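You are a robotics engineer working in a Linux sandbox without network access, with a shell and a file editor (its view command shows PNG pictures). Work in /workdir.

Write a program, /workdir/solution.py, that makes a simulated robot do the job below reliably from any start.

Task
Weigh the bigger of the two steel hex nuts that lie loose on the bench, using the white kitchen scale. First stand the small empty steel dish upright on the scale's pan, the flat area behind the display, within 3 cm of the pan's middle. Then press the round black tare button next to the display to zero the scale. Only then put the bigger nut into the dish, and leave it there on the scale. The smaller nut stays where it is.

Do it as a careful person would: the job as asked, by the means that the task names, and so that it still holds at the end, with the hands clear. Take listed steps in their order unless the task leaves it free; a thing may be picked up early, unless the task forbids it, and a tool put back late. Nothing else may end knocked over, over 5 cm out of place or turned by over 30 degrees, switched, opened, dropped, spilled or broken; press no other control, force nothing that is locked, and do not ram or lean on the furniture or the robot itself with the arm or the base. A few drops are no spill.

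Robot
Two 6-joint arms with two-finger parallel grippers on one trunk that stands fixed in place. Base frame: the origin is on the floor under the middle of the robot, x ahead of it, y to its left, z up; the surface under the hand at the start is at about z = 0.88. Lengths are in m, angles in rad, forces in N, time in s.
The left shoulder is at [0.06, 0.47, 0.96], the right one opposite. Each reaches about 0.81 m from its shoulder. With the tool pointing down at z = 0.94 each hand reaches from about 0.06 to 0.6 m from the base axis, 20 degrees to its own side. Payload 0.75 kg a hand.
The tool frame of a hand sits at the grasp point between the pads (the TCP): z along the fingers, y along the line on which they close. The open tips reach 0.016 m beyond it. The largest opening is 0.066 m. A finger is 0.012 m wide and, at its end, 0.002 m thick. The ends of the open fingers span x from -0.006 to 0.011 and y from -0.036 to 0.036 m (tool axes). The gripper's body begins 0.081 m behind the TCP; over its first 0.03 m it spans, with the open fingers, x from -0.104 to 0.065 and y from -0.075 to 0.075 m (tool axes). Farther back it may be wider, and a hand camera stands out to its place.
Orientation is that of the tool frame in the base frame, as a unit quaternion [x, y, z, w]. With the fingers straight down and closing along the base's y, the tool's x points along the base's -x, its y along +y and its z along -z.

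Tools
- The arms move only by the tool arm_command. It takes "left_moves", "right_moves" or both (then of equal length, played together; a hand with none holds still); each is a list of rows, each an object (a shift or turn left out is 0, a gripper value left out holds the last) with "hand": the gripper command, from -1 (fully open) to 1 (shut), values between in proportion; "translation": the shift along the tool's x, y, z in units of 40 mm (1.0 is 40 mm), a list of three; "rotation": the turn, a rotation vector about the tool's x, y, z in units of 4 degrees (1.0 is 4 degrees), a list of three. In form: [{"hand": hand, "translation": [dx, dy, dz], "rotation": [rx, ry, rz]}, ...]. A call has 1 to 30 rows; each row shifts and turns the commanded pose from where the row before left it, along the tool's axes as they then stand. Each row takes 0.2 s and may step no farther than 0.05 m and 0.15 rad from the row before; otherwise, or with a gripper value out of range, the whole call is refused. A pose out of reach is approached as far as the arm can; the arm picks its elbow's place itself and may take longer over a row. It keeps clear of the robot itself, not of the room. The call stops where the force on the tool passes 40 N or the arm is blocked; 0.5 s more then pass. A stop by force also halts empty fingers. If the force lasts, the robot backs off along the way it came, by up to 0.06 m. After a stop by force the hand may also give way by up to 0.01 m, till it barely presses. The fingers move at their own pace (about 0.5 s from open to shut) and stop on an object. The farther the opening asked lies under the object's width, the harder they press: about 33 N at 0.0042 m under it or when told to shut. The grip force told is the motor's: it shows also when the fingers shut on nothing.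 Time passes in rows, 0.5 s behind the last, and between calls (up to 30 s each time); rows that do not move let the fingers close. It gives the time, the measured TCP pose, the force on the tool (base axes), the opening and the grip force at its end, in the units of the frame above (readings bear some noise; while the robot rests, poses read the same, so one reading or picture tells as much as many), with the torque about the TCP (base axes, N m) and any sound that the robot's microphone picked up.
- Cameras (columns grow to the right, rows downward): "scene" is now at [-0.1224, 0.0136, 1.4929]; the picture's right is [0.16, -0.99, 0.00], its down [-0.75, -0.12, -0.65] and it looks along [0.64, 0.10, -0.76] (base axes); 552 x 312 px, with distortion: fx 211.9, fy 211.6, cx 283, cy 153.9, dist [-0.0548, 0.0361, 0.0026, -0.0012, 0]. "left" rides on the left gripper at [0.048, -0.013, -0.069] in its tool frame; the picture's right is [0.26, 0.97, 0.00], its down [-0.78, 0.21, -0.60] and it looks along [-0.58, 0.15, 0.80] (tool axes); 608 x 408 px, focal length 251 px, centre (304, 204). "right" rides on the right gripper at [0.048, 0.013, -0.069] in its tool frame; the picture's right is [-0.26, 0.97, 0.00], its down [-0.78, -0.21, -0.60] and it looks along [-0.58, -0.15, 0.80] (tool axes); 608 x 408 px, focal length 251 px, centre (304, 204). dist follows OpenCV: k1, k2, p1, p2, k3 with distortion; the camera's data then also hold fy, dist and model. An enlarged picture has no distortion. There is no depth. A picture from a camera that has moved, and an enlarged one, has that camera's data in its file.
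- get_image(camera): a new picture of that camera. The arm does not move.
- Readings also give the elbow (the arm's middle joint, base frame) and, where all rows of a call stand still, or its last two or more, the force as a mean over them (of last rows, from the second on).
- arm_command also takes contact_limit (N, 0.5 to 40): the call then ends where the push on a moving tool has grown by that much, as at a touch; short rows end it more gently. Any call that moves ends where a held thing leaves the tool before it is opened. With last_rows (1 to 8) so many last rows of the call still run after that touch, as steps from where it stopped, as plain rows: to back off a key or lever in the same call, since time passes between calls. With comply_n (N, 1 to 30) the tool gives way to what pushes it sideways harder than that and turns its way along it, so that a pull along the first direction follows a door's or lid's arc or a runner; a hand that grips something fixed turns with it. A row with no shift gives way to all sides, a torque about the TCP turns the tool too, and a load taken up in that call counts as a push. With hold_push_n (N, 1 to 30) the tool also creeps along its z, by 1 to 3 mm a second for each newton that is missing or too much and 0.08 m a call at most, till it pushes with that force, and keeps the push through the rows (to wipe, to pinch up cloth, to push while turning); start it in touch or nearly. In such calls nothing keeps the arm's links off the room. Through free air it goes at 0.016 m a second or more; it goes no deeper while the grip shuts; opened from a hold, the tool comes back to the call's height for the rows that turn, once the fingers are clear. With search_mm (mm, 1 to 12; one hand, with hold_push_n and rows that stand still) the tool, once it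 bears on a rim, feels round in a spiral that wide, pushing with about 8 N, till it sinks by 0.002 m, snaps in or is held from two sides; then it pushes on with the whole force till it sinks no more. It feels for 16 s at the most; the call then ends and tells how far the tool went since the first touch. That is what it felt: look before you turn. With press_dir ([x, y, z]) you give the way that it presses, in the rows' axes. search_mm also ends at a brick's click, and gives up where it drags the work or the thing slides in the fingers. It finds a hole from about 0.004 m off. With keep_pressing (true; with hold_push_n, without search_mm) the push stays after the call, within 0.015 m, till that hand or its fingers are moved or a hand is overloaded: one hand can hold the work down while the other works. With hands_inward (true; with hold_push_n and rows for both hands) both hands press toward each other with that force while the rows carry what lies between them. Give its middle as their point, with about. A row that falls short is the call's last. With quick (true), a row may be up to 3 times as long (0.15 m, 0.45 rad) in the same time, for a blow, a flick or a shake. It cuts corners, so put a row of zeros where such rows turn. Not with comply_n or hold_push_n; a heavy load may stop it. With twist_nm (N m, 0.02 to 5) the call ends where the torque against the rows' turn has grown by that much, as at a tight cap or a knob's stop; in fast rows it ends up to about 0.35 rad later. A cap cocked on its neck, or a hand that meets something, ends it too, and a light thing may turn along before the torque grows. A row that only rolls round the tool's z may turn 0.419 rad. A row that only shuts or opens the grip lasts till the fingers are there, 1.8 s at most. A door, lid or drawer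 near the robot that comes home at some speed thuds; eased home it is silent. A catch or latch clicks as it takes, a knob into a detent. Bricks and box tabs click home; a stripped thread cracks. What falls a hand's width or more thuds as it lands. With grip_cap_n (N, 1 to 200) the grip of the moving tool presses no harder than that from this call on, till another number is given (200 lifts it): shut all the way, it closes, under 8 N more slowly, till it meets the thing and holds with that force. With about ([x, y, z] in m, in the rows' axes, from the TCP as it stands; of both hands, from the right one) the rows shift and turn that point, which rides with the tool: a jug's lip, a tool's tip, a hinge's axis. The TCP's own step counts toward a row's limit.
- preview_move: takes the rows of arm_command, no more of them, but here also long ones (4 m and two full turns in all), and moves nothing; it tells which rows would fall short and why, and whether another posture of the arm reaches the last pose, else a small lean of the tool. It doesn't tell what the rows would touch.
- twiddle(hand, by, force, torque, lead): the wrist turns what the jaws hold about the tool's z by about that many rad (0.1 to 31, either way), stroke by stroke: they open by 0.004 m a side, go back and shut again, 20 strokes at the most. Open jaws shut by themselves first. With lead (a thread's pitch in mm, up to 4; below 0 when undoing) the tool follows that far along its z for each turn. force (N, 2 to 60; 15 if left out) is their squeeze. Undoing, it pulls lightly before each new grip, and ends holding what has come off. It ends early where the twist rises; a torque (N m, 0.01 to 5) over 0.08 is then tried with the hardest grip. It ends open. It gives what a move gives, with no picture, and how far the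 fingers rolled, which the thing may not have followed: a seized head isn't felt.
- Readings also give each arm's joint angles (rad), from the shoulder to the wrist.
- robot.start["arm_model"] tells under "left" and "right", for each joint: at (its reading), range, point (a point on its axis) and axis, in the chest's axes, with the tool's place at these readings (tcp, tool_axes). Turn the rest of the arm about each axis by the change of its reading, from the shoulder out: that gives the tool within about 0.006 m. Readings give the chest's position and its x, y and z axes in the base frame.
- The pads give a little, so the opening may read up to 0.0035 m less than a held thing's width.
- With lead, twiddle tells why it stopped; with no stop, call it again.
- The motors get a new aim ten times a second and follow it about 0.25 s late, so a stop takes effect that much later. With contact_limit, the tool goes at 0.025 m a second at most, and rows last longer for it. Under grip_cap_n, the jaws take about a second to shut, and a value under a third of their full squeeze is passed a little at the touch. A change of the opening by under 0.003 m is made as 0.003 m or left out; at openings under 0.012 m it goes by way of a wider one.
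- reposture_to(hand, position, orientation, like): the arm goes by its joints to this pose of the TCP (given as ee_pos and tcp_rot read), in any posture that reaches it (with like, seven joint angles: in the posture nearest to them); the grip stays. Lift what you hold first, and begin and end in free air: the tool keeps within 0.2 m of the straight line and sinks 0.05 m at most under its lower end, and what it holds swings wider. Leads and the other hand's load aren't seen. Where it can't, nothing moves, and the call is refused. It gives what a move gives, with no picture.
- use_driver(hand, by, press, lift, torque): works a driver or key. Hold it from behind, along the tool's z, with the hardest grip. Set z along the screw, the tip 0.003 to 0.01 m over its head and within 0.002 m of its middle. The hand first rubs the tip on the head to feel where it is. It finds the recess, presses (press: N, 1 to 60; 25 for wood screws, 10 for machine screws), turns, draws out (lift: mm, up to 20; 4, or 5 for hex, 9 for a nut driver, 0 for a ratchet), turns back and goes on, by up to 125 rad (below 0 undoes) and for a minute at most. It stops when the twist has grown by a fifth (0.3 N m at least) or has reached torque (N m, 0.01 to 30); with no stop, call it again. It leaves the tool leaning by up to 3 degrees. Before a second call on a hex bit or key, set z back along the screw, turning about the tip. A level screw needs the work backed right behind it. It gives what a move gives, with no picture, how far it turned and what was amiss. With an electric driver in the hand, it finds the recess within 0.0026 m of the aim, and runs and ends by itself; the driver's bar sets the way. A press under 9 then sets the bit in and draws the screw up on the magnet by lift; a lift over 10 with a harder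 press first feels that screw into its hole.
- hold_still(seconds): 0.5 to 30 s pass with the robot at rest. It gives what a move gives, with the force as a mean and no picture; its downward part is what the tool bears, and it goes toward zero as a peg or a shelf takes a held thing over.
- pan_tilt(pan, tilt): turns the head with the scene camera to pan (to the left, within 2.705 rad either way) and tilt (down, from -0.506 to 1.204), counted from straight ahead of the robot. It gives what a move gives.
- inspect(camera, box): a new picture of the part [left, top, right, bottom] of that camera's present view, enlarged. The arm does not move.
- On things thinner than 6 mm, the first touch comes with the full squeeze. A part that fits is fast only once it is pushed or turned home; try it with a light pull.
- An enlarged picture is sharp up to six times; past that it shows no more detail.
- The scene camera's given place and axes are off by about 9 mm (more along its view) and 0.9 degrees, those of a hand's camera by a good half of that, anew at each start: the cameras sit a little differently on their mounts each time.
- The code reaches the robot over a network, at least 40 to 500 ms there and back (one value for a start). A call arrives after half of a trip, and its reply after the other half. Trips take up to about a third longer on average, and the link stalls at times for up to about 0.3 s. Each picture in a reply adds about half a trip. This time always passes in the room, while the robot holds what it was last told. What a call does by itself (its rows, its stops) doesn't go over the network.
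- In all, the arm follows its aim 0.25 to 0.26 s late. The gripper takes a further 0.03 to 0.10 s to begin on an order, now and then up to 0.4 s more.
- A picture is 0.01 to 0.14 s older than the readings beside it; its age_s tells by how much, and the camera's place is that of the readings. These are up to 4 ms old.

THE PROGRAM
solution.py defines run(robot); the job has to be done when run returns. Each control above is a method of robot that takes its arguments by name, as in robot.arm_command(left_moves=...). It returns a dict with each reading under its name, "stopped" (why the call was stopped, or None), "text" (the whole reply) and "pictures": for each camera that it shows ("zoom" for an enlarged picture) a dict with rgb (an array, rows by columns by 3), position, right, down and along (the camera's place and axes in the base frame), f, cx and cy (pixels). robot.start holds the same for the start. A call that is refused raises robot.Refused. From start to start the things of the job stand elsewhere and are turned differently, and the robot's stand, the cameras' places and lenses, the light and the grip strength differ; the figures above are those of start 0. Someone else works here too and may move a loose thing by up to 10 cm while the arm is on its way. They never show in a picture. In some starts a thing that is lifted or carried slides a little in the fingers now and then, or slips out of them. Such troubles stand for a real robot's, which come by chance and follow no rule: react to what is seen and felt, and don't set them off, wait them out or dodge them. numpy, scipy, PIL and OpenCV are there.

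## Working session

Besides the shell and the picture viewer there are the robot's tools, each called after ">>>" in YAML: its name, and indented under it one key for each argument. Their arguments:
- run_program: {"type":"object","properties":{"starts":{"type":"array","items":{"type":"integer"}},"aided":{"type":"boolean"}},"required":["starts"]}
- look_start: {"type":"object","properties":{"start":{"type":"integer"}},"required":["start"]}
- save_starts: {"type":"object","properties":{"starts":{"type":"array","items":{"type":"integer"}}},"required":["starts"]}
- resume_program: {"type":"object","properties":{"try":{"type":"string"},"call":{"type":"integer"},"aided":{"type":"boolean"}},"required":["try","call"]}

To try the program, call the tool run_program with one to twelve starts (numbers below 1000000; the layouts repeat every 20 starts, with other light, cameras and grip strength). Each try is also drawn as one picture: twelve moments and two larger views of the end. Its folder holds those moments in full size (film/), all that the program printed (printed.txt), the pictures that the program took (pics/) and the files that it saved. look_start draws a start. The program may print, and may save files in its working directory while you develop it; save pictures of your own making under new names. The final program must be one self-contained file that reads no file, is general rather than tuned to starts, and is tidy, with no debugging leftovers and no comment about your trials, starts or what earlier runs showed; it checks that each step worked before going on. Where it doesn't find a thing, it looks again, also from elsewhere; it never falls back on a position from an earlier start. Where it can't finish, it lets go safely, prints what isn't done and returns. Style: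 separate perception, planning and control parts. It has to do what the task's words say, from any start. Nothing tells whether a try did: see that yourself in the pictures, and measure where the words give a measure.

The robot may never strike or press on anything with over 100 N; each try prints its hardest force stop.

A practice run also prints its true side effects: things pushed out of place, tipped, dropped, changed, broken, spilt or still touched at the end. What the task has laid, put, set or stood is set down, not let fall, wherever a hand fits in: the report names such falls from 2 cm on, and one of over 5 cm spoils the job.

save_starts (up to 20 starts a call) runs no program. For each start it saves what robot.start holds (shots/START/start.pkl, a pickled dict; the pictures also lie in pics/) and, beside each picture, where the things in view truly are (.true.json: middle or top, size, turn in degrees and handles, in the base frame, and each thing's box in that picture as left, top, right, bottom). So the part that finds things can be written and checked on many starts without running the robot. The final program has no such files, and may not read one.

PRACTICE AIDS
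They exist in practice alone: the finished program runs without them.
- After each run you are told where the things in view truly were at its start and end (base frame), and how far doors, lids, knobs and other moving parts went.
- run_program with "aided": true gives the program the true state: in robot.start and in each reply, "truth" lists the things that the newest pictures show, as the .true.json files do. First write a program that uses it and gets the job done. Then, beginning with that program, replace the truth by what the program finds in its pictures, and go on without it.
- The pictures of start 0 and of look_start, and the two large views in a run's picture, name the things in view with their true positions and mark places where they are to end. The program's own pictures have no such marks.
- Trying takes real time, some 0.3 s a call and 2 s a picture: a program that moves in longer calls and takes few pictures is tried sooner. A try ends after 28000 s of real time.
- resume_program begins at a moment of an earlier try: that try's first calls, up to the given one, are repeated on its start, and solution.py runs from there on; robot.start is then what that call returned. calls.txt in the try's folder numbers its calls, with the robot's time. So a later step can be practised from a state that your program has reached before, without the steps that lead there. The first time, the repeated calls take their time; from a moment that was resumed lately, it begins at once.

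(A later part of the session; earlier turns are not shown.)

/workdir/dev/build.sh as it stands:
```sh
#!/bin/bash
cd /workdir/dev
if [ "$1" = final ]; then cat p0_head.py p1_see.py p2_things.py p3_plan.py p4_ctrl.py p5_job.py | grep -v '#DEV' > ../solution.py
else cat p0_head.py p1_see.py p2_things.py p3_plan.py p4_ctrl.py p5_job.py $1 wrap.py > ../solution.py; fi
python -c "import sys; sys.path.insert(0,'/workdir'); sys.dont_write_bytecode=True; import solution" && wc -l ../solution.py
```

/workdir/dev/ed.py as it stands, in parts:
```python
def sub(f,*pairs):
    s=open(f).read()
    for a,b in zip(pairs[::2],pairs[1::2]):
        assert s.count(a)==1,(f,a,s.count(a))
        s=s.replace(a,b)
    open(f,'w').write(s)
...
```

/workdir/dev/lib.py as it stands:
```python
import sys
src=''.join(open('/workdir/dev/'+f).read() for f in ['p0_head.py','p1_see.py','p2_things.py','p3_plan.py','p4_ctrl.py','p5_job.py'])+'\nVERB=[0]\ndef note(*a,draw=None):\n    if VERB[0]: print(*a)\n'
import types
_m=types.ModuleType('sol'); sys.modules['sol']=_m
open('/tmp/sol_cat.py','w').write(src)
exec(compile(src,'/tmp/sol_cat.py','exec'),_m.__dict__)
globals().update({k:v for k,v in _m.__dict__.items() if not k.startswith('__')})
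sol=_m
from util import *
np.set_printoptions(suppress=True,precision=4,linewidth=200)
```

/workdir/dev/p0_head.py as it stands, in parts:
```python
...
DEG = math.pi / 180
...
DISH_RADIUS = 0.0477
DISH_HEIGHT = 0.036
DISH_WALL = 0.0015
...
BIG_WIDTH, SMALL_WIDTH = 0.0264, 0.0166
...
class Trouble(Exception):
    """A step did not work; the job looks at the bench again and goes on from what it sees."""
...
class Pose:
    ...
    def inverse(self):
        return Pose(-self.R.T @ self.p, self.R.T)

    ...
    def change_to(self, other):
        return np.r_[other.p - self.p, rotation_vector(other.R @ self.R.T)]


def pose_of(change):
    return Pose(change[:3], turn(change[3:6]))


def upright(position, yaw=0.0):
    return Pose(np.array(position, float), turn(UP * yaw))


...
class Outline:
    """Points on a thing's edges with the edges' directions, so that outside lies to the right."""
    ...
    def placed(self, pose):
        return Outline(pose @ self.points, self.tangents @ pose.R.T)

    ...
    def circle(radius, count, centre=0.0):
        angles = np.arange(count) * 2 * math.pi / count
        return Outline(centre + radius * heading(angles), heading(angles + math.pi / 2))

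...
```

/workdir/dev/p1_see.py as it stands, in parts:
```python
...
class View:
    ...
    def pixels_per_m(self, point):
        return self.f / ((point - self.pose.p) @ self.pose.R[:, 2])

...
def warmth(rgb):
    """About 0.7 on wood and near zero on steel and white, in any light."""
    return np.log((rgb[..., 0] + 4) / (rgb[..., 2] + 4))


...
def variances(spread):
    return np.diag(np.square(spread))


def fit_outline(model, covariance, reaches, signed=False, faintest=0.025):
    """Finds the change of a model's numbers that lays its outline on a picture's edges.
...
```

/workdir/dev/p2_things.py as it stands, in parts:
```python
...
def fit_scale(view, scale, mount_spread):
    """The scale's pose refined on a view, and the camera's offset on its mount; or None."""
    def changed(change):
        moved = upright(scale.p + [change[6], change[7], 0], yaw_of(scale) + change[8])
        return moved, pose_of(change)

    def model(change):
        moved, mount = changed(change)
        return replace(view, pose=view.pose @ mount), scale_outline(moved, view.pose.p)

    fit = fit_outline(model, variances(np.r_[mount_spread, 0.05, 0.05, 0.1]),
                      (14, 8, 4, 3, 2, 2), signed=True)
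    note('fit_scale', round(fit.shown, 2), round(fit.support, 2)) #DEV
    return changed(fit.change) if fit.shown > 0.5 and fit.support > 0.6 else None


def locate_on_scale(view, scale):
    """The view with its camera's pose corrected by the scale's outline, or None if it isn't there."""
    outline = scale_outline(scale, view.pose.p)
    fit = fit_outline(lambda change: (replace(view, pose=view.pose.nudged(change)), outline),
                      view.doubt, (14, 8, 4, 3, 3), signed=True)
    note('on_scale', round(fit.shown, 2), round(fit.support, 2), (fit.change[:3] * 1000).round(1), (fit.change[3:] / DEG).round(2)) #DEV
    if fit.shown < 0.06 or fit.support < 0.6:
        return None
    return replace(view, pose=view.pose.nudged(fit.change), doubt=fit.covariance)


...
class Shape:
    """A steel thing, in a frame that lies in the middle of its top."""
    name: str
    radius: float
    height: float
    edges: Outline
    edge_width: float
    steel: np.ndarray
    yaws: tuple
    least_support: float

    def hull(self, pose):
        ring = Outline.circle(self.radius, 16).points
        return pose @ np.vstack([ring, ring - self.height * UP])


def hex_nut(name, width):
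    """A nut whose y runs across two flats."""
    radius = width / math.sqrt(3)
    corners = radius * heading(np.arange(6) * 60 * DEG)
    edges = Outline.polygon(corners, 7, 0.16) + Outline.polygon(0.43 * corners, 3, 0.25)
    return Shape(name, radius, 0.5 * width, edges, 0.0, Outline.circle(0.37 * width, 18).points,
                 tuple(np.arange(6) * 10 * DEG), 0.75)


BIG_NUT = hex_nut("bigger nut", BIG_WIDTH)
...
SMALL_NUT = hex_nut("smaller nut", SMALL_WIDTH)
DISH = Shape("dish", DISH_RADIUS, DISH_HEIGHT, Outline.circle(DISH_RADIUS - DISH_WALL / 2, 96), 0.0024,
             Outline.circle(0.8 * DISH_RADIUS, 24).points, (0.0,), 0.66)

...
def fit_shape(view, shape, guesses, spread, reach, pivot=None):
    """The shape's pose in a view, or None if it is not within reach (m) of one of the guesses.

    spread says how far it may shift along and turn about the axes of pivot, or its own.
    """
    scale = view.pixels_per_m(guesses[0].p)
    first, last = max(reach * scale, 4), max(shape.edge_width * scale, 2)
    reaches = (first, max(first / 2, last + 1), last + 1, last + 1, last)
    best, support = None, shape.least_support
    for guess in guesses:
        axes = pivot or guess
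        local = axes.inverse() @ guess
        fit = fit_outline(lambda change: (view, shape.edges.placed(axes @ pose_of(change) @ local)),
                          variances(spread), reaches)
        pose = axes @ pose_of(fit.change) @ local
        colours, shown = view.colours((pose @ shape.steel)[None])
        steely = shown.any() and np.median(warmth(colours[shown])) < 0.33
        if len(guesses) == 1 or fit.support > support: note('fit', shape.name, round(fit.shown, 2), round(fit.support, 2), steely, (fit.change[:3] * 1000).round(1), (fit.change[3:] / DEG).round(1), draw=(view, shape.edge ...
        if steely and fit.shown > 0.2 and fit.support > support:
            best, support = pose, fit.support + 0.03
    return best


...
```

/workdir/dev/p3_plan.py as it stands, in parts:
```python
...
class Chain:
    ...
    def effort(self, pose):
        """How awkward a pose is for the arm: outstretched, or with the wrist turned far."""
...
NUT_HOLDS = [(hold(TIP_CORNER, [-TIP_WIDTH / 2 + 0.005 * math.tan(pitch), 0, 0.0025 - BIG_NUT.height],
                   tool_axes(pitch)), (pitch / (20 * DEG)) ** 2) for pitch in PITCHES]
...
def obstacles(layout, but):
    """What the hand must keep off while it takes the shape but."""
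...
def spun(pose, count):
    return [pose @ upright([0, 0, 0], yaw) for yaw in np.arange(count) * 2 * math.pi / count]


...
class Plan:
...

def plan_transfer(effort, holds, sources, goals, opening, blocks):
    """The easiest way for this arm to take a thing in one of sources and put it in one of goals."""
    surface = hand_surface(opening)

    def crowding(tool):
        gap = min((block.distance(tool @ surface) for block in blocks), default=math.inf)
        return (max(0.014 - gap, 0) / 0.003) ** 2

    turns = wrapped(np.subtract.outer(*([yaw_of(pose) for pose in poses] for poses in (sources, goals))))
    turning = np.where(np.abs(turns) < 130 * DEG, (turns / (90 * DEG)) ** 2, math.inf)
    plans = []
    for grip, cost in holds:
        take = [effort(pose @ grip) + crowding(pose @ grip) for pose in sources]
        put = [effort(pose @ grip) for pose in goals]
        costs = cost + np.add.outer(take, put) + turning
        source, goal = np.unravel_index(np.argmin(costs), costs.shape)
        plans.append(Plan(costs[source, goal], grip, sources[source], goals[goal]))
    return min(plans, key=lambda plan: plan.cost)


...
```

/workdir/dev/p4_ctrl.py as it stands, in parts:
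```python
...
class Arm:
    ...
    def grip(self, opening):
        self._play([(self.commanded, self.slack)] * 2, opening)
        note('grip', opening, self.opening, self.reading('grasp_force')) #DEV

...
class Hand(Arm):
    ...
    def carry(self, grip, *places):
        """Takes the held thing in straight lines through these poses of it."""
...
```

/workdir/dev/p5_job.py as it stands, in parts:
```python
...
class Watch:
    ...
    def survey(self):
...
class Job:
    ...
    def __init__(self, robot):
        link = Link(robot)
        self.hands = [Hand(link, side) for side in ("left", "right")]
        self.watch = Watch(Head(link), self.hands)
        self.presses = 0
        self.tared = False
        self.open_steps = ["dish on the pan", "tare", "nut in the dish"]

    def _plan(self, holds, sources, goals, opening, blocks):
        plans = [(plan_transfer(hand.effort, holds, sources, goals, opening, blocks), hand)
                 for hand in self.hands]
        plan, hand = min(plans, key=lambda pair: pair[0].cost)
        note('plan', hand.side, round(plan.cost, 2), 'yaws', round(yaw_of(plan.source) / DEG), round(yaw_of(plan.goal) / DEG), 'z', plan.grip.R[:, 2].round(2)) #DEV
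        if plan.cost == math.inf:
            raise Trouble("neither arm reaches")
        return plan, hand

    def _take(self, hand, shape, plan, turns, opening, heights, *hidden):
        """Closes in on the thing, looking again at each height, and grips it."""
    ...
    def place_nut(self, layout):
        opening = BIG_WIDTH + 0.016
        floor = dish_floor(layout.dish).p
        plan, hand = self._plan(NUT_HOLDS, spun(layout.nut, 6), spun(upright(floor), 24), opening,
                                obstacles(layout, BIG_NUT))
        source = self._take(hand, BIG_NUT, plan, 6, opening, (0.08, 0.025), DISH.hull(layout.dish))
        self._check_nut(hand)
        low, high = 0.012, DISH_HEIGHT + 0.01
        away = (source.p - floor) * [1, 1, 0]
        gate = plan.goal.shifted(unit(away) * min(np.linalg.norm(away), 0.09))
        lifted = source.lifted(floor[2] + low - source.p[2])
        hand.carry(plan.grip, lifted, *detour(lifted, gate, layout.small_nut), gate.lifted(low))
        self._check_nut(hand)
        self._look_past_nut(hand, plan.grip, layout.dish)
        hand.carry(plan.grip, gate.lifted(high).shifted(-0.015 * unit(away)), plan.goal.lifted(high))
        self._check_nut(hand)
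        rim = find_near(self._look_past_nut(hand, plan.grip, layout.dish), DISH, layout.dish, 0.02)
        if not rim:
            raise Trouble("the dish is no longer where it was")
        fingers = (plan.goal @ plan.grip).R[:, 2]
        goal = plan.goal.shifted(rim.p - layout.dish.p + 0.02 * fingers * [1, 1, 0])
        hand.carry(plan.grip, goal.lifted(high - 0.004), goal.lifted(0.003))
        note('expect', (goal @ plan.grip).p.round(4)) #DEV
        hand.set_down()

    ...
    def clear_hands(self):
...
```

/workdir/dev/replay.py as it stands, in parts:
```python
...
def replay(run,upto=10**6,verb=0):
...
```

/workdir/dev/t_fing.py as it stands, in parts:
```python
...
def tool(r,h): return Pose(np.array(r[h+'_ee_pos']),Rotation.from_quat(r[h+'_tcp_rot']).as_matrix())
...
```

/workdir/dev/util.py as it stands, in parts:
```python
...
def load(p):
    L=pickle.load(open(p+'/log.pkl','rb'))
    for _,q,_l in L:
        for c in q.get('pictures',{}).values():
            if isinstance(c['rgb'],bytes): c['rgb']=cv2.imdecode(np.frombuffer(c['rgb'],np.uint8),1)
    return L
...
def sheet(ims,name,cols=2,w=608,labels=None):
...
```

```bash
cd /workdir/dev && sed -n 1,200p ../runs/016_start15/notes.txt | cut -c1-220 | sed -n 60,130p
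```

```text
[33 41s] move right [ 0.4734 -0.0337  0.9486] miss [-2.7 -0.4 -2.5 -0.4 -0.  -0.1] F [-12.6, -15.5, -4.0] w 0.0023 0.89 None
[34 41s] on_scale 0.11 1.0 [-0.  -0.1  0. ] [-0.    0.18  0.61]
[34 41s] fix [-0.3  0.7 -0.2 -0.   0.2  0.6]
[34 41s] fit dish 0.52 1.0 True [-0.  -0.5 -1.3] [ 0.7  0.2 -0.5]
[34 41s] held [-0.4 -0.7  0.4 -0.8 -0.1  0.2]
[35 41s] on_scale 0.82 0.99 [ 0.1 -0.1 -0.3] [ 0.02 -0.01 -0.  ]
[36 42s] move right [ 0.4737 -0.033   0.9326] miss [ 0.3  0.8  1.   0.1 -0.2  0.2] F [3.2, 4.4, 6.0] w 0.0023 0.883 None
[36 42s] expect [ 0.4737 -0.033   0.9296]
[37 45s] push 2.5 [ 1.4  1.4 -5.   0.5 -0.3 -0.2] [ 0.4754 -0.0308  0.9285] F [2.1, 2.7, 6.6] None
[38 46s] grip 0.0203 0.0204 0.0
[38 46s] released [ 0.4745 -0.0328  0.9249]
[39 49s] move right [ 0.4745 -0.0328  1.0149] miss [-0.1 -0.9  0.6 -0.3 -0.  -0.2] F [-6.5, -7.2, -8.6] w 0.0204 0.929 None
[40 52s] move right [ 0.33 -0.34  1.15] miss [ 1.9 -1.1  4.8  0.  -0.7 -0.2] F [11.9, 6.7, 9.1] w 0.0655 0.811 None
[44 52s] fit_scale 1.0 0.98
[44 52s] likely dish [(0.93, array([0.462, 0.011, 0.934])), (0.72, array([0.456, 0.011, 0.926])), (0.59, array([0.437, 0.008, 0.926]))]
[45 52s] fit dish 1.0 0.98 True [-0.3  0.2 -0. ] [-0.1  0.3 -0.1]
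[45 52s] likely bigger nut [(0.88, array([0.501, 0.254, 0.893])), (0.42, array([0.347, 0.014, 0.911])), (0.41, array([0.346, 0.025, 0.911]))]
[46 52s] fit bigger nut 1.0 1.0 True [0.2 0.2 0.1] [ 0.   0.  -1.7]
[46 52s] likely smaller nut [(0.82, array([0.463, 0.26 , 0.888])), (0.63, array([ 0.352, -0.045,  0.906])), (0.48, array([0.506, 0.258, 0.888]))]
[46 52s] LAYOUT scale [0.4419 0.01   0.898 ] zero False dish [0.462  0.0115 0.934 ] 0.0025 nut [0.5012 0.2542 0.8933] small [0.463 0.26  0.888]
[46 52s] plan right 0.18 yaws 60 60 z [ 0.14  0.   -0.99]
[47 60s] move right [ 0.3587 -0.0398  0.9974] miss [-2.5  0.7 -4.6  0.1  0.2  0. ] F [-12.5, -19.7, -6.9] w 0.0655 0.903 None
[48 60s] locate 37 [0.9 0.6 0.8 0.1 0.3 0.1] [-0.1  0.4  0.1 -0.1  0.4 -0. ]
[48 60s] on_scale 0.68 0.98 [-0.7  0.5 -0. ] [-0.08 -0.14 -0.03]
[48 60s] fix [-2.   2.3  0.6 -0.3  0.5 -0.1]
[49 62s] move right [ 0.3587 -0.0398  0.9424] miss [-0.1 -0.9  0.3 -0.4  0.   0.1] F [2.8, 4.9, 5.9] w 0.0 0.869 None
[50 62s] locate 15 [0.6 0.7 0.7 0.2 0.2 0.1] [ 0.2 -0.2 -0.3  0.2 -0.1 -0.6]
[50 62s] on_scale 0.56 0.96 [-0.8  0.3  0. ] [-0.1  -0.13  0.05]
[50 62s] fix [-0.2 -0.1 -0.3  0.  -0.2 -0.2]
[51 64s] move right [ 0.3587 -0.0398  0.9214] miss [-0.2  0.8  1.2  0.1  0.2 -0.1] F [2.5, 5.8, 6.1] w 0.0 0.86 None
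[51 64s] expect [ 0.3587 -0.0398  0.9174]
[52 67s] push 5 [ 0.1 -0.1 -6.2  0.3 -0.1  0. ] [ 0.3586 -0.039   0.9164] F [-2.2, -1.6, 8.6] None
[53 69s] move right [ 0.3586 -0.039   1.0064] miss [ 0.4  0.1 -2.8 -0.3  0.3 -0.1] F [-2.0, -2.1, -9.4] w 0.0 0.91 None
[54 73s] move right [ 0.33 -0.34  1.15] miss [ 0.3 -2.7  2.5 -0.  -0.6  0.3] F [1.0, 0.9, -8.2] w 0.0659 0.805 None
[58 73s] fit_scale 1.0 0.99
[58 73s] likely dish [(0.93, array([0.461, 0.011, 0.934])), (0.72, array([0.456, 0.011, 0.926])), (0.57, array([0.435, 0.01 , 0.926]))]
[59 73s] fit dish 1.0 0.93 True [ 0.8 -0.   0.1] [-0.3  0.4  0.3]
[59 73s] likely bigger nut [(0.88, array([0.501, 0.254, 0.893])), (0.4, array([0.347, 0.001, 0.911])), (0.39, array([0.348, 0.019, 0.911]))]
[60 73s] fit bigger nut 1.0 1.0 True [0.2 0.2 0.1] [ 0.   0.  -1.8]
[60 73s] likely smaller nut [(0.81, array([0.463, 0.26 , 0.888])), (0.61, array([ 0.352, -0.045,  0.906])), (0.49, array([0.505, 0.258, 0.888]))]
[60 73s] LAYOUT scale [0.442 0.01  0.898] zero True dish [0.4616 0.0113 0.9341] 0.0021 nut [0.5012 0.2542 0.8933] small [0.463 0.26  0.888]
[60 73s] plan left 2.0 yaws -2 -45 z [ 0.41  0.   -0.91]
[61 79s] move left [0.5021 0.2542 0.9807] miss [ 0.2 -6.4 -0.5  0.   0.1 -0.4] F [-13.0, 8.0, -3.1] w 0.042 0.757 None
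[62 79s] locate 9 [2.2 1.2 1.5 0.3 0.9 0.2] [ 0.1  0.3 -0.2 -1.   0.1 -0.3]
[62 79s] on_scale 0.0 0.0 [0. 0. 0.] [0. 0. 0.]
[62 79s] fix [ 0.7  0.2 -1.4 -1.3  0.2 -0.4]
[62 79s] fit bigger nut 1.0 1.0 True [-0.1  0.1 -0. ] [-0.   0.   0.2]
[62 79s] seen [0.5009 0.2541 0.8932] -1.6
[63 82s] move left [0.5018 0.254  0.9257] miss [-1.2 -0.2  0.8 -0.2  0.1 -0.2] F [2.0, -2.2, 7.1] w 0.042 0.717 None
[64 82s] on_scale 0.0 0.0 [0. 0. 0.] [0. 0. 0.]
[64 82s] fit bigger nut 1.0 0.95 False [ 1.1 -0.4 -0.8] [ 0.   0.1 -0.5]
[64 82s] fit bigger nut 1.0 0.25 False [ 0.2 -2.2 -0.5] [ 0.  -0.  -2.6]
[64 82s] fit bigger nut 1.0 0.28 False [ 0.8 -0.4  1.9] [ 0.  -0.  -4.3]
[64 82s] fit bigger nut 1.0 0.93 False [ 6.6  0.8 -6.3] [-0.   0.1 -0.4]
[64 82s] fit bigger nut 1.0 0.33 False [ 0.6  0.8 -0. ] [-0.  -0.   0.1]
[64 82s] fit bigger nut 0.85 0.31 False [-0.4  1.6  0.3] [ 0.  -0.  -4.6]
[64 82s] fit bigger nut 1.0 0.98 False [-3.5 -0.5  4.7] [ 0.  -0.  -0.6]
[64 82s] fit bigger nut 1.0 0.13 False [-0.2 -0.2  0.6] [-0.  -0.  -1.4]
[64 82s] fit bigger nut 0.8 0.15 False [ 1.5  0.1 -0.4] [0.  0.  0.1]
[64 82s] TROUBLE the bigger nut is no longer where it was
[65 85s] move left [0.5006 0.2539 1.0165] miss [ 0.7  0.4 -1.8 -0.   0.1  0.2] F [1.2, -0.2, -8.6] w 0.042 0.781 None
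[66 87s] move left [0.33 0.34 1.15] miss [ 1.8  3.2  0.9 -0.  -0.2  0.4] F [0.5, -1.1, -8.5] w 0.0659 0.805 None
[70 87s] fit_scale 1.0 0.99
[70 87s] likely dish [(0.93, array([0.462, 0.011, 0.934])), (0.71, array([0.456, 0.011, 0.926])), (0.58, array([0.435, 0.008, 0.926]))]
[71 87s] fit dish 1.0 0.95 True [-0.5  0.1 -0.2] [-0.2  0.5  2. ]
[71 87s] likely bigger nut [(0.87, array([0.501, 0.254, 0.893])), (0.41, array([0.185, 0.046, 0.893])), (0.39, array([0.348, 0.019, 0.911]))]
[72 87s] fit bigger nut 1.0 1.0 True [0.2 0.2 0.1] [-0.   0.  -1.8]
[72 87s] likely smaller nut [(0.81, array([0.463, 0.26 , 0.888])), (0.6, array([ 0.352, -0.045,  0.906])), (0.47, array([0.35 , 0.002, 0.906]))]
[72 87s] LAYOUT scale [0.4419 0.01   0.898 ] zero True dish [0.4619 0.0114 0.9338] 0.0024 nut [0.5012 0.2542 0.8933] small [0.463 0.26  0.888]
[72 87s] plan left 2.16 yaws -2 -45 z [ 0.41  0.   -0.91]
[73 94s] move left [0.5021 0.2542 0.9807] miss [-2.4 -5.7 -0.9  0.1  0.3 -0.4] F [-13.0, 9.3, -1.6] w 0.042 0.756 None
```

```bash
cd /workdir/dev && cat show.py sum.py replay.py t23.py ed.py
```

```text
# usage: show.py run [call numbers...]  -> a.png
from util import *
import sys
L=load('../runs/'+sys.argv[1]); ims=[];lab=[]
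for n in map(int,sys.argv[2:]):
    q=L[n][1]; im=list(q['pictures'].values())[0]['rgb'].copy()
    for px,col in zip(q.get('draw',[]),[(255,0,0),(0,0,255),(0,200,0)]*5):
        for p in px:
            if abs(p).max()<2000: cv2.circle(im,tuple(np.rint(p*16).astype(int)),14,col,-1,cv2.LINE_AA,4)
    ims.append(im); lab.append(n)
sheet(ims,'a',2 if len(ims)<5 else 3,608 if len(ims)<5 else 480,lab)
import sys,glob,re
pre=sys.argv[1]; keys=sys.argv[2].split(',') if len(sys.argv)>2 else ['TROUBLE','plan','held']
for d in sorted(glob.glob(f'/workdir/runs/{pre}_start*'),key=lambda s:int(s.split('start')[-1])):
    print('==',d.split('/')[-1])
    for l in open(d+'/notes.txt'):
        if any(re.search(r'\] '+k,l) for k in keys): print('  ',l.rstrip()[:150])
from lib import *
class End(BaseException): pass
class Fake:
    class Refused(Exception): pass
    def __init__(s,L,upto): s.L=L; s.n=0; s.start=L[0][1]; s.upto=upto
    def __getattr__(s,name):
        def g(**k):
            s.n+=1
            if s.n>s.upto or s.n>=len(s.L) or s.L[s.n][1]['call']!=name:
                if s.n<=s.upto and s.n<len(s.L): print('diverged at',s.n,name,s.L[s.n][1]['call'])
                raise End
            return {a:b for a,b in s.L[s.n][1].items() if a not in('args','call','draw')}
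        return g
def replay(run,upto=10**6,verb=0):
    L=load('../runs/'+run); r=Fake(L,upto); views={}
    look=Hand.look
    def spy(self,*a,**k):
        v=look(self,*a,**k); views[r.n]=(v,self.pose,self.mount,self.read_pose); return v
    Hand.look=spy
    zoom=Head.zoom
    def spy2(self,*a,**k):
        v=zoom(self,*a,**k); views[r.n]=(v,); return v
    Head.zoom=spy2
    old=sol.note
    sol.note=(lambda *a,draw=None: print(f'[{r.n}]',*a)) if verb else (lambda *a,draw=None: None)
    job=Job(r)
    try: job.run()
    except End: pass
    finally: Hand.look=look; Head.zoom=zoom; sol.note=old
    return job,views
def drawn(view,*outlines,k=1):
    im=np.clip(view.rgb,0,255).astype(np.uint8)
    im=cv2.resize(im,None,fx=k,fy=k,interpolation=cv2.INTER_CUBIC)
    for o,col in zip(outlines,[(255,0,0),(0,0,255),(0,200,0)]*3):
        for p in (view.project(o.points)+.5)*k-.5:
            if abs(p).max()<4000: cv2.circle(im,tuple(np.rint(p*16).astype(int)),14,col,-1,cv2.LINE_AA,4)
    return im
from replay import *
import sys
for r in sys.argv[1:]:
    print('==',r); replay(r,verb=1)
def sub(f,*pairs):
    s=open(f).read()
    for a,b in zip(pairs[::2],pairs[1::2]):
        assert s.count(a)==1,(f,a,s.count(a))
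        s=s.replace(a,b)
    open(f,'w').write(s)
def between(f,a,b,new):
    s=open(f).read(); i=s.index(a); j=s.index(b,i) if b else len(s)
    open(f,'w').write(s[:i]+new+s[j:])
```

```bash
cd /workdir/dev && python - <<'E'
from util import *
L=load('../runs/016_start15')
ims=[list(L[n][1]['pictures'].values())[0]['rgb'] for n in (62,64,60,34)]
sheet(ims,'a',2,608,[62,64,60,34])
E
```

```text
(no output)
```

View /workdir/dev/a.png

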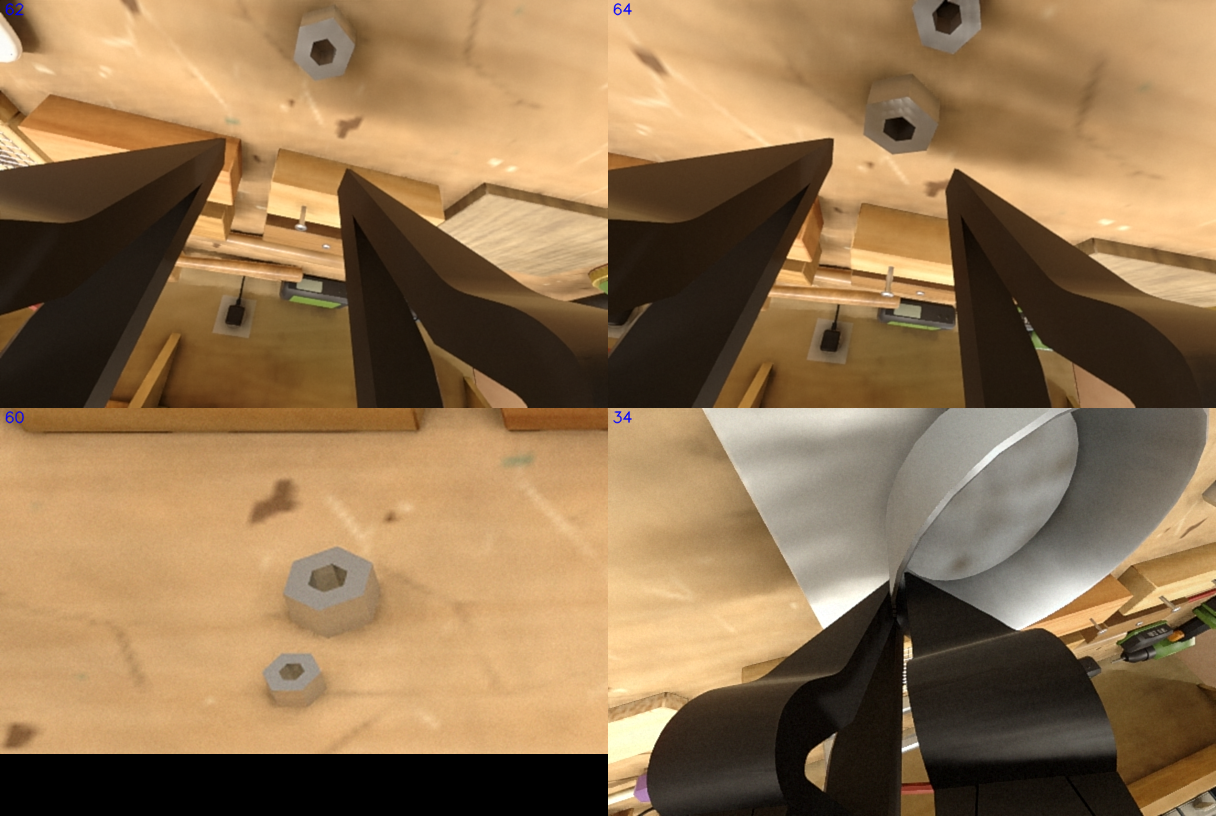

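```bash
cd /workdir/dev && cat lib.py util.py | head -60; cat > t30.py <<'E'
from replay import *
import sys,glob
rows=[]
orig=sol.fit_outline
import inspect
def fs(view, shape, guesses, spread, reach, pivot=None):
    scale = view.pixels_per_m(guesses[0].p)
    first, last = max(reach * scale, 4), max(shape.edge_width * scale, 2)
    reaches = (first, max(first / 2, last + 1), last + 1, last + 1, last)
    for guess in guesses[:1]:
        axes = pivot or guess
        local = axes.inverse() @ guess
        fit = fit_outline(lambda change: (view, shape.edges.placed(axes @ pose_of(change) @ local)), variances(spread), reaches)
        pose = axes @ pose_of(fit.change) @ local
        colours, shown = view.colours((pose @ shape.steel)[None])
        w=np.median(warmth(colours[shown])) if shown.any() else np.nan
        wood=np.percentile(warmth(view.rgb[::4,::4])[view.clear[::4,::4]>0],80)
        rows.append((cur,shape.name,shape.least_support,view.f<300,fit.support,fit.shown,w,wood))
    return old(view,shape,guesses,spread,reach,pivot)
old=sol.fit_shape; sol.fit_shape=fs
for d in sorted(glob.glob('/workdir/runs/016_*')):
    cur=d.split('/')[-1]
    replay(cur,upto=90)
import pickle; pickle.dump(rows,open('rows.pkl','wb'))
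for name in ('bigger nut','dish'):
  for hand in (0,1):
    r=[x for x in rows if x[1]==name and x[3]==hand and x[4]>x[2]]
    print(name,hand,len(r))
    for x in sorted(r,key=lambda x:-x[6])[:8]: print('   ',x[0],np.round(x[4:],2))
E
time python t30.py
```

```text
import sys
src=''.join(open('/workdir/dev/'+f).read() for f in ['p0_head.py','p1_see.py','p2_things.py','p3_plan.py','p4_ctrl.py','p5_job.py'])+'\nVERB=[0]\ndef note(*a,draw=None):\n    if VERB[0]: print(*a)\n'
import types
_m=types.ModuleType('sol'); sys.modules['sol']=_m
open('/tmp/sol_cat.py','w').write(src)
exec(compile(src,'/tmp/sol_cat.py','exec'),_m.__dict__)
globals().update({k:v for k,v in _m.__dict__.items() if not k.startswith('__')})
sol=_m
from util import *
np.set_printoptions(suppress=True,precision=4,linewidth=200)
import pickle,numpy as np,cv2,glob
def load(p):
    L=pickle.load(open(p+'/log.pkl','rb'))
    for _,q,_l in L:
        for c in q.get('pictures',{}).values():
            if isinstance(c['rgb'],bytes): c['rgb']=cv2.imdecode(np.frombuffer(c['rgb'],np.uint8),1)
    return L
def truth(s):
    import json
    T={}
    for c in ['scene','left','right']:
        for t in json.load(open(f'/workdir/shots/{s%20}/pics/000_{c}.true.json'))['things']: T.setdefault(t['name'],t)
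    sc=T['kitchen scale']['centre']; T.setdefault('m-ten hex nut',{'centre':[sc[0]+.02,sc[1]+.25,.884],'yaw':-90})
    return T
def pics(L,pref=''):
    return [(t,list(r['pictures'].values())[0],l) for t,r,l in L if r.get('pictures') and t!='start' and t.startswith(pref)]
def sheet(ims,name,cols=2,w=608,labels=None):
    out=[]
    for i,im in enumerate(ims):
        if im.ndim==2: im=np.dstack([im]*3)
        im=np.ascontiguousarray(np.clip(im,0,255).astype(np.uint8)[:,:,::-1])
        if w: im=cv2.resize(im,(w,int(im.shape[0]*w/im.shape[1])),interpolation=cv2.INTER_AREA if w<im.shape[1] else cv2.INTER_CUBIC)
        if labels: cv2.putText(im,str(labels[i]),(4,14),0,0.5,(255,0,0),1,cv2.LINE_AA)
        out.append(im)
    W=max(o.shape[1] for o in out); rows=[]
    for i in range(0,len(out),cols):
        r=out[i:i+cols]; H=max(o.shape[0] for o in r)
        r=[np.pad(o,((0,H-o.shape[0]),(0,W-o.shape[1]),(0,0))) for o in r]
        r+=[np.zeros((H,W,3),np.uint8)]*(cols-len(r)); rows.append(np.hstack(r))
    cv2.imwrite('/workdir/dev/'+name+'.png',np.vstack(rows))
Looking again: the left arm was stopped (stopped in row 16 (left hand): the held thing left the tool; the commanded pose is now the measured one).
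Done: the bigger nut lies in the dish on the tared scale.
Looking again: the right arm was stopped (stopped in row 4 (right hand): the held thing left the tool; the commanded pose is now the measured one).
Looking again: the left arm was stopped (stopped in row 6 (left hand): the held thing left the tool; the commanded pose is now the measured one).
Done: the bigger nut lies in the dish on the tared scale.
Looking again: the dish is no longer where it was.
Looking again: the bigger nut is no longer where it was.
Looking again: the bigger nut is no longer where it was.
Looking again: the bigger nut is no longer where it was.
Looking again: the dish is no longer where it was.
Done: the bigger nut lies in the dish on the tared scale.
Done: the bigger nut lies in the dish on the tared scale.
Looking again: the right arm was stopped (stopped in row 4 (right hand): the held thing left the tool; the commanded pose is now the measured one).
Done: the bigger nut lies in the dish on the tared scale.
Done: the bigger nut lies in the dish on the tared scale.
Done: the bigger nut lies in the dish on the tared scale.
Done: the bigger nut lies in the dish on the tared scale.
bigger nut 0 46
    016_start15 [1.   1.   0.17 0.65]
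    016_start15 [1.   1.   0.17 0.65]
    016_start15 [1.   1.   0.17 0.65]
    016_start15 [1.   1.   0.17 0.65]
    016_start15 [1.   1.   0.16 0.65]
    016_start15 [1.   1.   0.16 0.65]
    016_start16 [0.83 1.   0.12 0.61]
    016_start16 [1.   1.   0.11 0.78]
bigger nut 1 34
    016_start15 [0.95 1.   0.39 0.78]
    016_start15 [0.97 1.   0.39 0.78]
    016_start15 [0.95 1.   0.38 0.78]
    016_start15 [0.98 1.   0.38 0.8 ]
    016_start15 [0.98 1.   0.38 0.8 ]
    016_start15 [0.95 1.   0.38 0.8 ]
    016_start15 [0.98 1.   0.37 0.79]
    016_start15 [0.95 1.   0.37 0.79]
dish 0 46
    016_start15 [0.93 1.   0.13 0.63]
    016_start15 [0.98 1.   0.13 0.63]
    016_start15 [0.93 1.   0.13 0.64]
    016_start16 [0.94 1.   0.12 0.67]
    016_start15 [0.94 1.   0.12 0.63]
    016_start16 [0.88 1.   0.12 0.65]
    016_start15 [0.95 1.   0.12 0.63]
    016_start16 [0.91 1.   0.12 0.64]
dish 1 54
    016_start15 [1.   0.4  0.18 0.57]
    016_start19 [0.88 0.42 0.18 0.73]
    016_start17 [1.   0.6  0.16 0.59]
    016_start19 [0.92 0.66 0.14 0.76]
    016_start13 [1.   0.38 0.14 0.63]
    016_start19 [1.   0.58 0.13 0.76]
    016_start13 [1.   0.35 0.12 0.72]
    016_start19 [0.79 0.76 0.11 0.62]
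real	1m34.914s
user	1m31.844s
sys	0m2.717s
```

```bash
cd /workdir/dev && python sum.py 016 TROUBLE,plan,LAYOUT,held,grip | grep -v "^ *\[1[0-9][0-9] " | cut -c1-170 | sed -n 1,75p
```

```text
== 016_start12
   [12 7s] LAYOUT scale [0.3945 0.0995 0.898 ] zero True dish [ 0.3587 -0.1108  0.9162] inf nut [0.2866 0.2184 0.8934] small [0.423 0.35  0.888]
   [12 7s] plan left 2.01 yaws -30 -32 z [ 0.41 -0.2  -0.89]
   [18 27s] grip 0.0 0.0033 33.4
   [20 29s] held [ 1.5  1.9  6.2 -2.6  1.8  0.9]
   [22 34s] held [ 2.9 -1.1 -2.3 -2.1 -0.1  1. ]
   [26 41s] grip 0.0209 0.0209 0.1
   [34 47s] LAYOUT scale [0.3946 0.0994 0.898 ] zero False dish [0.4188 0.102  0.9346] 0.0069 nut [0.2867 0.2184 0.8934] small [0.423 0.35  0.888]
   [34 47s] plan left 0.18 yaws -62 -62 z [ 0.14  0.   -0.99]
   [48 71s] LAYOUT scale [0.3946 0.0994 0.898 ] zero True dish [0.4189 0.102  0.9339] 0.0071 nut [0.2867 0.2184 0.8934] small [0.423 0.35  0.888]
   [48 71s] plan left 1.03 yaws -99 -60 z [ 0.14  0.   -0.99]
   [54 90s] grip 0.0 0.0288 32.6
   [55 94s] TROUBLE the left arm was stopped (stopped in row 16 (left hand): the held thing left the tool; the commanded pose is now the measured one)
   [63 101s] LAYOUT scale [0.3946 0.0995 0.898 ] zero False dish [0.4189 0.102  0.934 ] 0.0071 nut [0.333  0.178  0.9113] small [0.423 0.35  0.888]
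   [63 101s] plan left 0.17 yaws -67 -45 z [ 0.  0. -1.]
   [69 118s] grip 0.0 0.0288 33.4
   [76 131s] grip 0.0368 0.0367 0.1
   [84 137s] LAYOUT scale [0.3946 0.0994 0.898 ] zero False dish [0.4193 0.1021 0.934 ] 0.0075 nut [0.4219 0.102  0.9114] small [0.423 0.35  0.888]
== 016_start13
   [12 6s] LAYOUT scale [0.3298 0.0617 0.898 ] zero True dish [ 0.3784 -0.2266  0.9161] inf nut [0.3022 0.3706 0.8934] small [0.35  0.313 0.888]
   [12 6s] plan right 1.32 yaws 29 15 z [ 0.28  0.21 -0.94]
   [18 16s] grip 0.0 0.003 33.1
   [19 18s] TROUBLE the right arm was stopped (stopped in row 4 (right hand): the held thing left the tool; the commanded pose is now the measured one)
   [27 23s] LAYOUT scale [0.3298 0.0617 0.898 ] zero True dish [ 0.3763 -0.2252  0.9162] inf nut [0.3022 0.3706 0.8934] small [0.349 0.313 0.888]
   [27 23s] plan right 1.2 yaws 30 15 z [ 0.28  0.21 -0.94]
   [33 32s] grip 0.0 0.0021 32.9
   [35 34s] held [ 0.2 -0.6 -1.2  0.8 -0.3 -0. ]
   [37 38s] held [ 0.  -0.5 -1.7 -0.8 -0.7  0. ]
   [41 43s] grip 0.0201 0.02 0.1
   [49 49s] LAYOUT scale [0.3299 0.0617 0.898 ] zero False dish [0.3478 0.0632 0.934 ] 0.0015 nut [0.3022 0.3706 0.8934] small [0.349 0.313 0.888]
   [49 49s] plan left 0.17 yaws -60 -60 z [ 0.14  0.   -0.99]
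   [65 69s] LAYOUT scale [0.3298 0.0617 0.898 ] zero True dish [0.3478 0.0632 0.934 ] 0.0015 nut [0.3022 0.3706 0.8934] small [0.349 0.313 0.888]
   [65 69s] plan left 0.2 yaws -5 -30 z [ 0.  0. -1.]
   [72 79s] grip 0.0 0.0288 33.2
   [73 82s] TROUBLE the left arm was stopped (stopped in row 6 (left hand): the held thing left the tool; the commanded pose is now the measured one)
   [81 86s] LAYOUT scale [0.3298 0.0617 0.898 ] zero True dish [0.3479 0.0632 0.9339] 0.0014 nut [0.3015 0.3608 0.8934] small [0.349 0.313 0.888]
   [81 86s] plan left 0.21 yaws -46 -45 z [ 0.  0. -1.]
   [87 96s] grip 0.0 0.0288 33.2
   [94 108s] grip 0.0368 0.0368 0.1
== 016_start14
   [12 6s] LAYOUT scale [0.3774 0.0662 0.898 ] zero True dish [ 0.3147 -0.1644  0.9161] inf nut [0.2758 0.3315 0.8935] small [0.396 0.317 0.888]
   [12 6s] plan right 2.37 yaws 30 15 z [ 0.41  0.2  -0.89]
   [18 17s] grip 0.0 0.0041 31.1
   [20 18s] held [ 2.5 -0.5  3.1  1.3  0.9 -1.2]
   [22 23s] held [-2.  -0.9  1.1 -0.7 -0.3  0.8]
   [26 28s] grip 0.0219 0.0218 0.0
   [34 34s] LAYOUT scale [0.3774 0.0663 0.898 ] zero False dish [0.3984 0.0693 0.9339] 0.0042 nut [0.2758 0.3315 0.8935] small [0.396 0.317 0.888]
   [34 34s] plan left 0.16 yaws -60 -60 z [ 0.14  0.   -0.99]
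   [49 54s] LAYOUT scale [0.3773 0.0663 0.898 ] zero True dish [0.3984 0.0692 0.9339] 0.0041 nut [0.2758 0.3315 0.8934] small [0.396 0.317 0.888]
   [49 54s] plan left 0.3 yaws -12 -30 z [ 0.14  0.   -0.99]
   [55 64s] grip 0.0 0.0288 31.3
   [62 76s] grip 0.0368 0.0368 0.1
   [72 81s] LAYOUT scale [0.3773 0.0663 0.898 ] zero False dish [0.3984 0.0692 0.9339] 0.0041 nut [0.3995 0.0666 0.9153] small [0.396 0.317 0.888]
== 016_start15
   [12 6s] LAYOUT scale [0.442 0.01  0.898] zero True dish [ 0.4278 -0.2253  0.9161] inf nut [0.5011 0.2542 0.8933] small [0.463 0.26  0.888]
   [12 6s] plan right 1.77 yaws 31 15 z [ 0.41  0.2  -0.89]
   [16 16s] TROUBLE the dish is no longer where it was
   [24 22s] LAYOUT scale [0.442 0.01  0.898] zero True dish [ 0.3923 -0.2889  0.916 ] inf nut [0.5012 0.2542 0.8933] small [0.463 0.26  0.888]
   [24 22s] plan right 1.72 yaws 17 15 z [ 0.41  0.2  -0.89]
   [30 34s] grip 0.0 0.0023 23.3
   [32 35s] held [ 0.2 -0.3 -1.1  0.2 -1.2  0.3]
   [34 41s] held [-0.4 -0.7  0.4 -0.8 -0.1  0.2]
   [38 46s] grip 0.0203 0.0204 0.0
   [46 52s] LAYOUT scale [0.4419 0.01   0.898 ] zero False dish [0.462  0.0115 0.934 ] 0.0025 nut [0.5012 0.2542 0.8933] small [0.463 0.26  0.888]
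   [46 52s] plan right 0.18 yaws 60 60 z [ 0.14  0.   -0.99]
   [60 73s] LAYOUT scale [0.442 0.01  0.898] zero True dish [0.4616 0.0113 0.9341] 0.0021 nut [0.5012 0.2542 0.8933] small [0.463 0.26  0.888]
   [60 73s] plan left 2.0 yaws -2 -45 z [ 0.41  0.   -0.91]
   [64 82s] TROUBLE the bigger nut is no longer where it was
   [72 87s] LAYOUT scale [0.4419 0.01   0.898 ] zero True dish [0.4619 0.0114 0.9338] 0.0024 nut [0.5012 0.2542 0.8933] small [0.463 0.26  0.888]
   [72 87s] plan left 2.16 yaws -2 -45 z [ 0.41  0.   -0.91]
   [76 96s] TROUBLE the bigger nut is no longer where it was
   [84 102s] LAYOUT scale [0.4419 0.01   0.898 ] zero True dish [0.4619 0.0114 0.934 ] 0.0024 nut [0.5012 0.2542 0.8933] small [0.463 0.26  0.888]
   [84 102s] plan left 2.33 yaws -2 -45 z [ 0.41  0.   -0.91]
   [88 110s] TROUBLE the bigger nut is no longer where it was
   [96 116s] LAYOUT scale [0.442 0.01  0.898] zero True dish [0.4616 0.0113 0.934 ] 0.0021 nut [0.5011 0.2542 0.8933] small [0.463 0.26  0.888]
```

```bash
cd /workdir/dev && cat > e4.py <<'E'
from ed import *
sub('p2_things.py',
"    steel: np.ndarray\n","",
"""    return Shape(name, radius, 0.5 * width, edges, 0.0, Outline.circle(0.37 * width, 18).points,
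                 tuple(np.arange(6) * 10 * DEG), 0.75)""",
"""    return Shape(name, radius, 0.5 * width, edges, 0.0, tuple(np.arange(6) * 10 * DEG), 0.75)""",
"""DISH = Shape("dish", DISH_RADIUS, DISH_HEIGHT, Outline.circle(DISH_RADIUS - DISH_WALL / 2, 96), 0.0024,
             Outline.circle(0.8 * DISH_RADIUS, 24).points, (0.0,), 0.66)""",
"""DISH = Shape("dish", DISH_RADIUS, DISH_HEIGHT, Outline.circle(DISH_RADIUS - DISH_WALL / 2, 96),
             0.0024, (0.0,), 0.66)""",
"""        colours, shown = view.colours((pose @ shape.steel)[None])
        steely = shown.any() and np.median(warmth(colours[shown])) < 0.33
""","",
"round(fit.support, 2), steely, ","round(fit.support, 2), ",
"if steely and fit.shown","if fit.shown")
sub('p3_plan.py',
"""def plan_transfer(""",
'''def repetition(tool, tried):
    """The cost of a pose for being like those that were tried before."""
    changes = [tool.change_to(other) / np.repeat([0.02, 18 * DEG], 3) for other in tried]
    return sum(2 * math.exp(-change @ change) for change in changes)


def plan_transfer(''',
"def plan_transfer(effort, holds, sources, goals, opening, blocks):","def plan_transfer(effort, holds, sources, goals, opening, blocks, tried):",
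"take = [effort(pose @ grip) + crowding(pose @ grip) for pose in sources]",
"take = [effort(tool) + crowding(tool) + repetition(tool, tried)\n                for tool in (pose @ grip for pose in sources)]")
sub('p5_job.py',
"        self.presses = 0\n","        self.tried = []\n        self.presses = 0\n",
"goals, opening, blocks), hand)\n","goals, opening, blocks, self.tried), hand)\n",
"""            raise Trouble("neither arm reaches")
""","""            raise Trouble("neither arm reaches")
        self.tried.append(plan.source @ plan.grip)
""",
"low, high = 0.012, DISH_HEIGHT + 0.01","low, high = 0.012, DISH_HEIGHT + 0.008")
E
python e4.py && ./build.sh && cat > x_drop.py <<'E'

# ---- experiment: let the nut go over the scale's edge / the dish's rim, to see how it comes to rest
def run(robot):
    job=Job(robot); job.clear_hands()
    rng=np.random.default_rng(int(robot.start['left_ee_pos'][0]*1e4))
    for k in range(10):
        try:
            layout=job.watch.survey()
        except Trouble as t:
            print('STOP',t); job.clear_hands(); return
        print(k,'nut',(layout.scale.inverse()@layout.nut.p).round(3))
        try:
            job.tried=[]
            opening=BIG_WIDTH+0.016
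            spot=layout.scale@np.array([rng.uniform(-.03,.06),0.085+rng.uniform(-0.002,0.013),BIG_NUT.height])
            plan,hand=job._plan(NUT_HOLDS,spun(layout.nut,6),spun(upright(spot),24),opening,obstacles(layout,BIG_NUT))
            source=job._take(hand,BIG_NUT,plan,6,opening,(0.08,0.025),DISH.hull(layout.dish))
            lifted=source.lifted(spot[2]+0.0155-source.p[2])
            hand.carry(plan.grip,lifted,plan.goal.lifted(0.0155))
            print('  let go at',(layout.scale.inverse()@(hand.pose@plan.grip.inverse()).p).round(3))
            hand.grip(0.066); hand.taken_at=None
        except Trouble as t: print('  trouble',t)
        job.clear_hands()
E
./build.sh x_drop.py
```

```text
1421 ../solution.py
1444 ../solution.py
```

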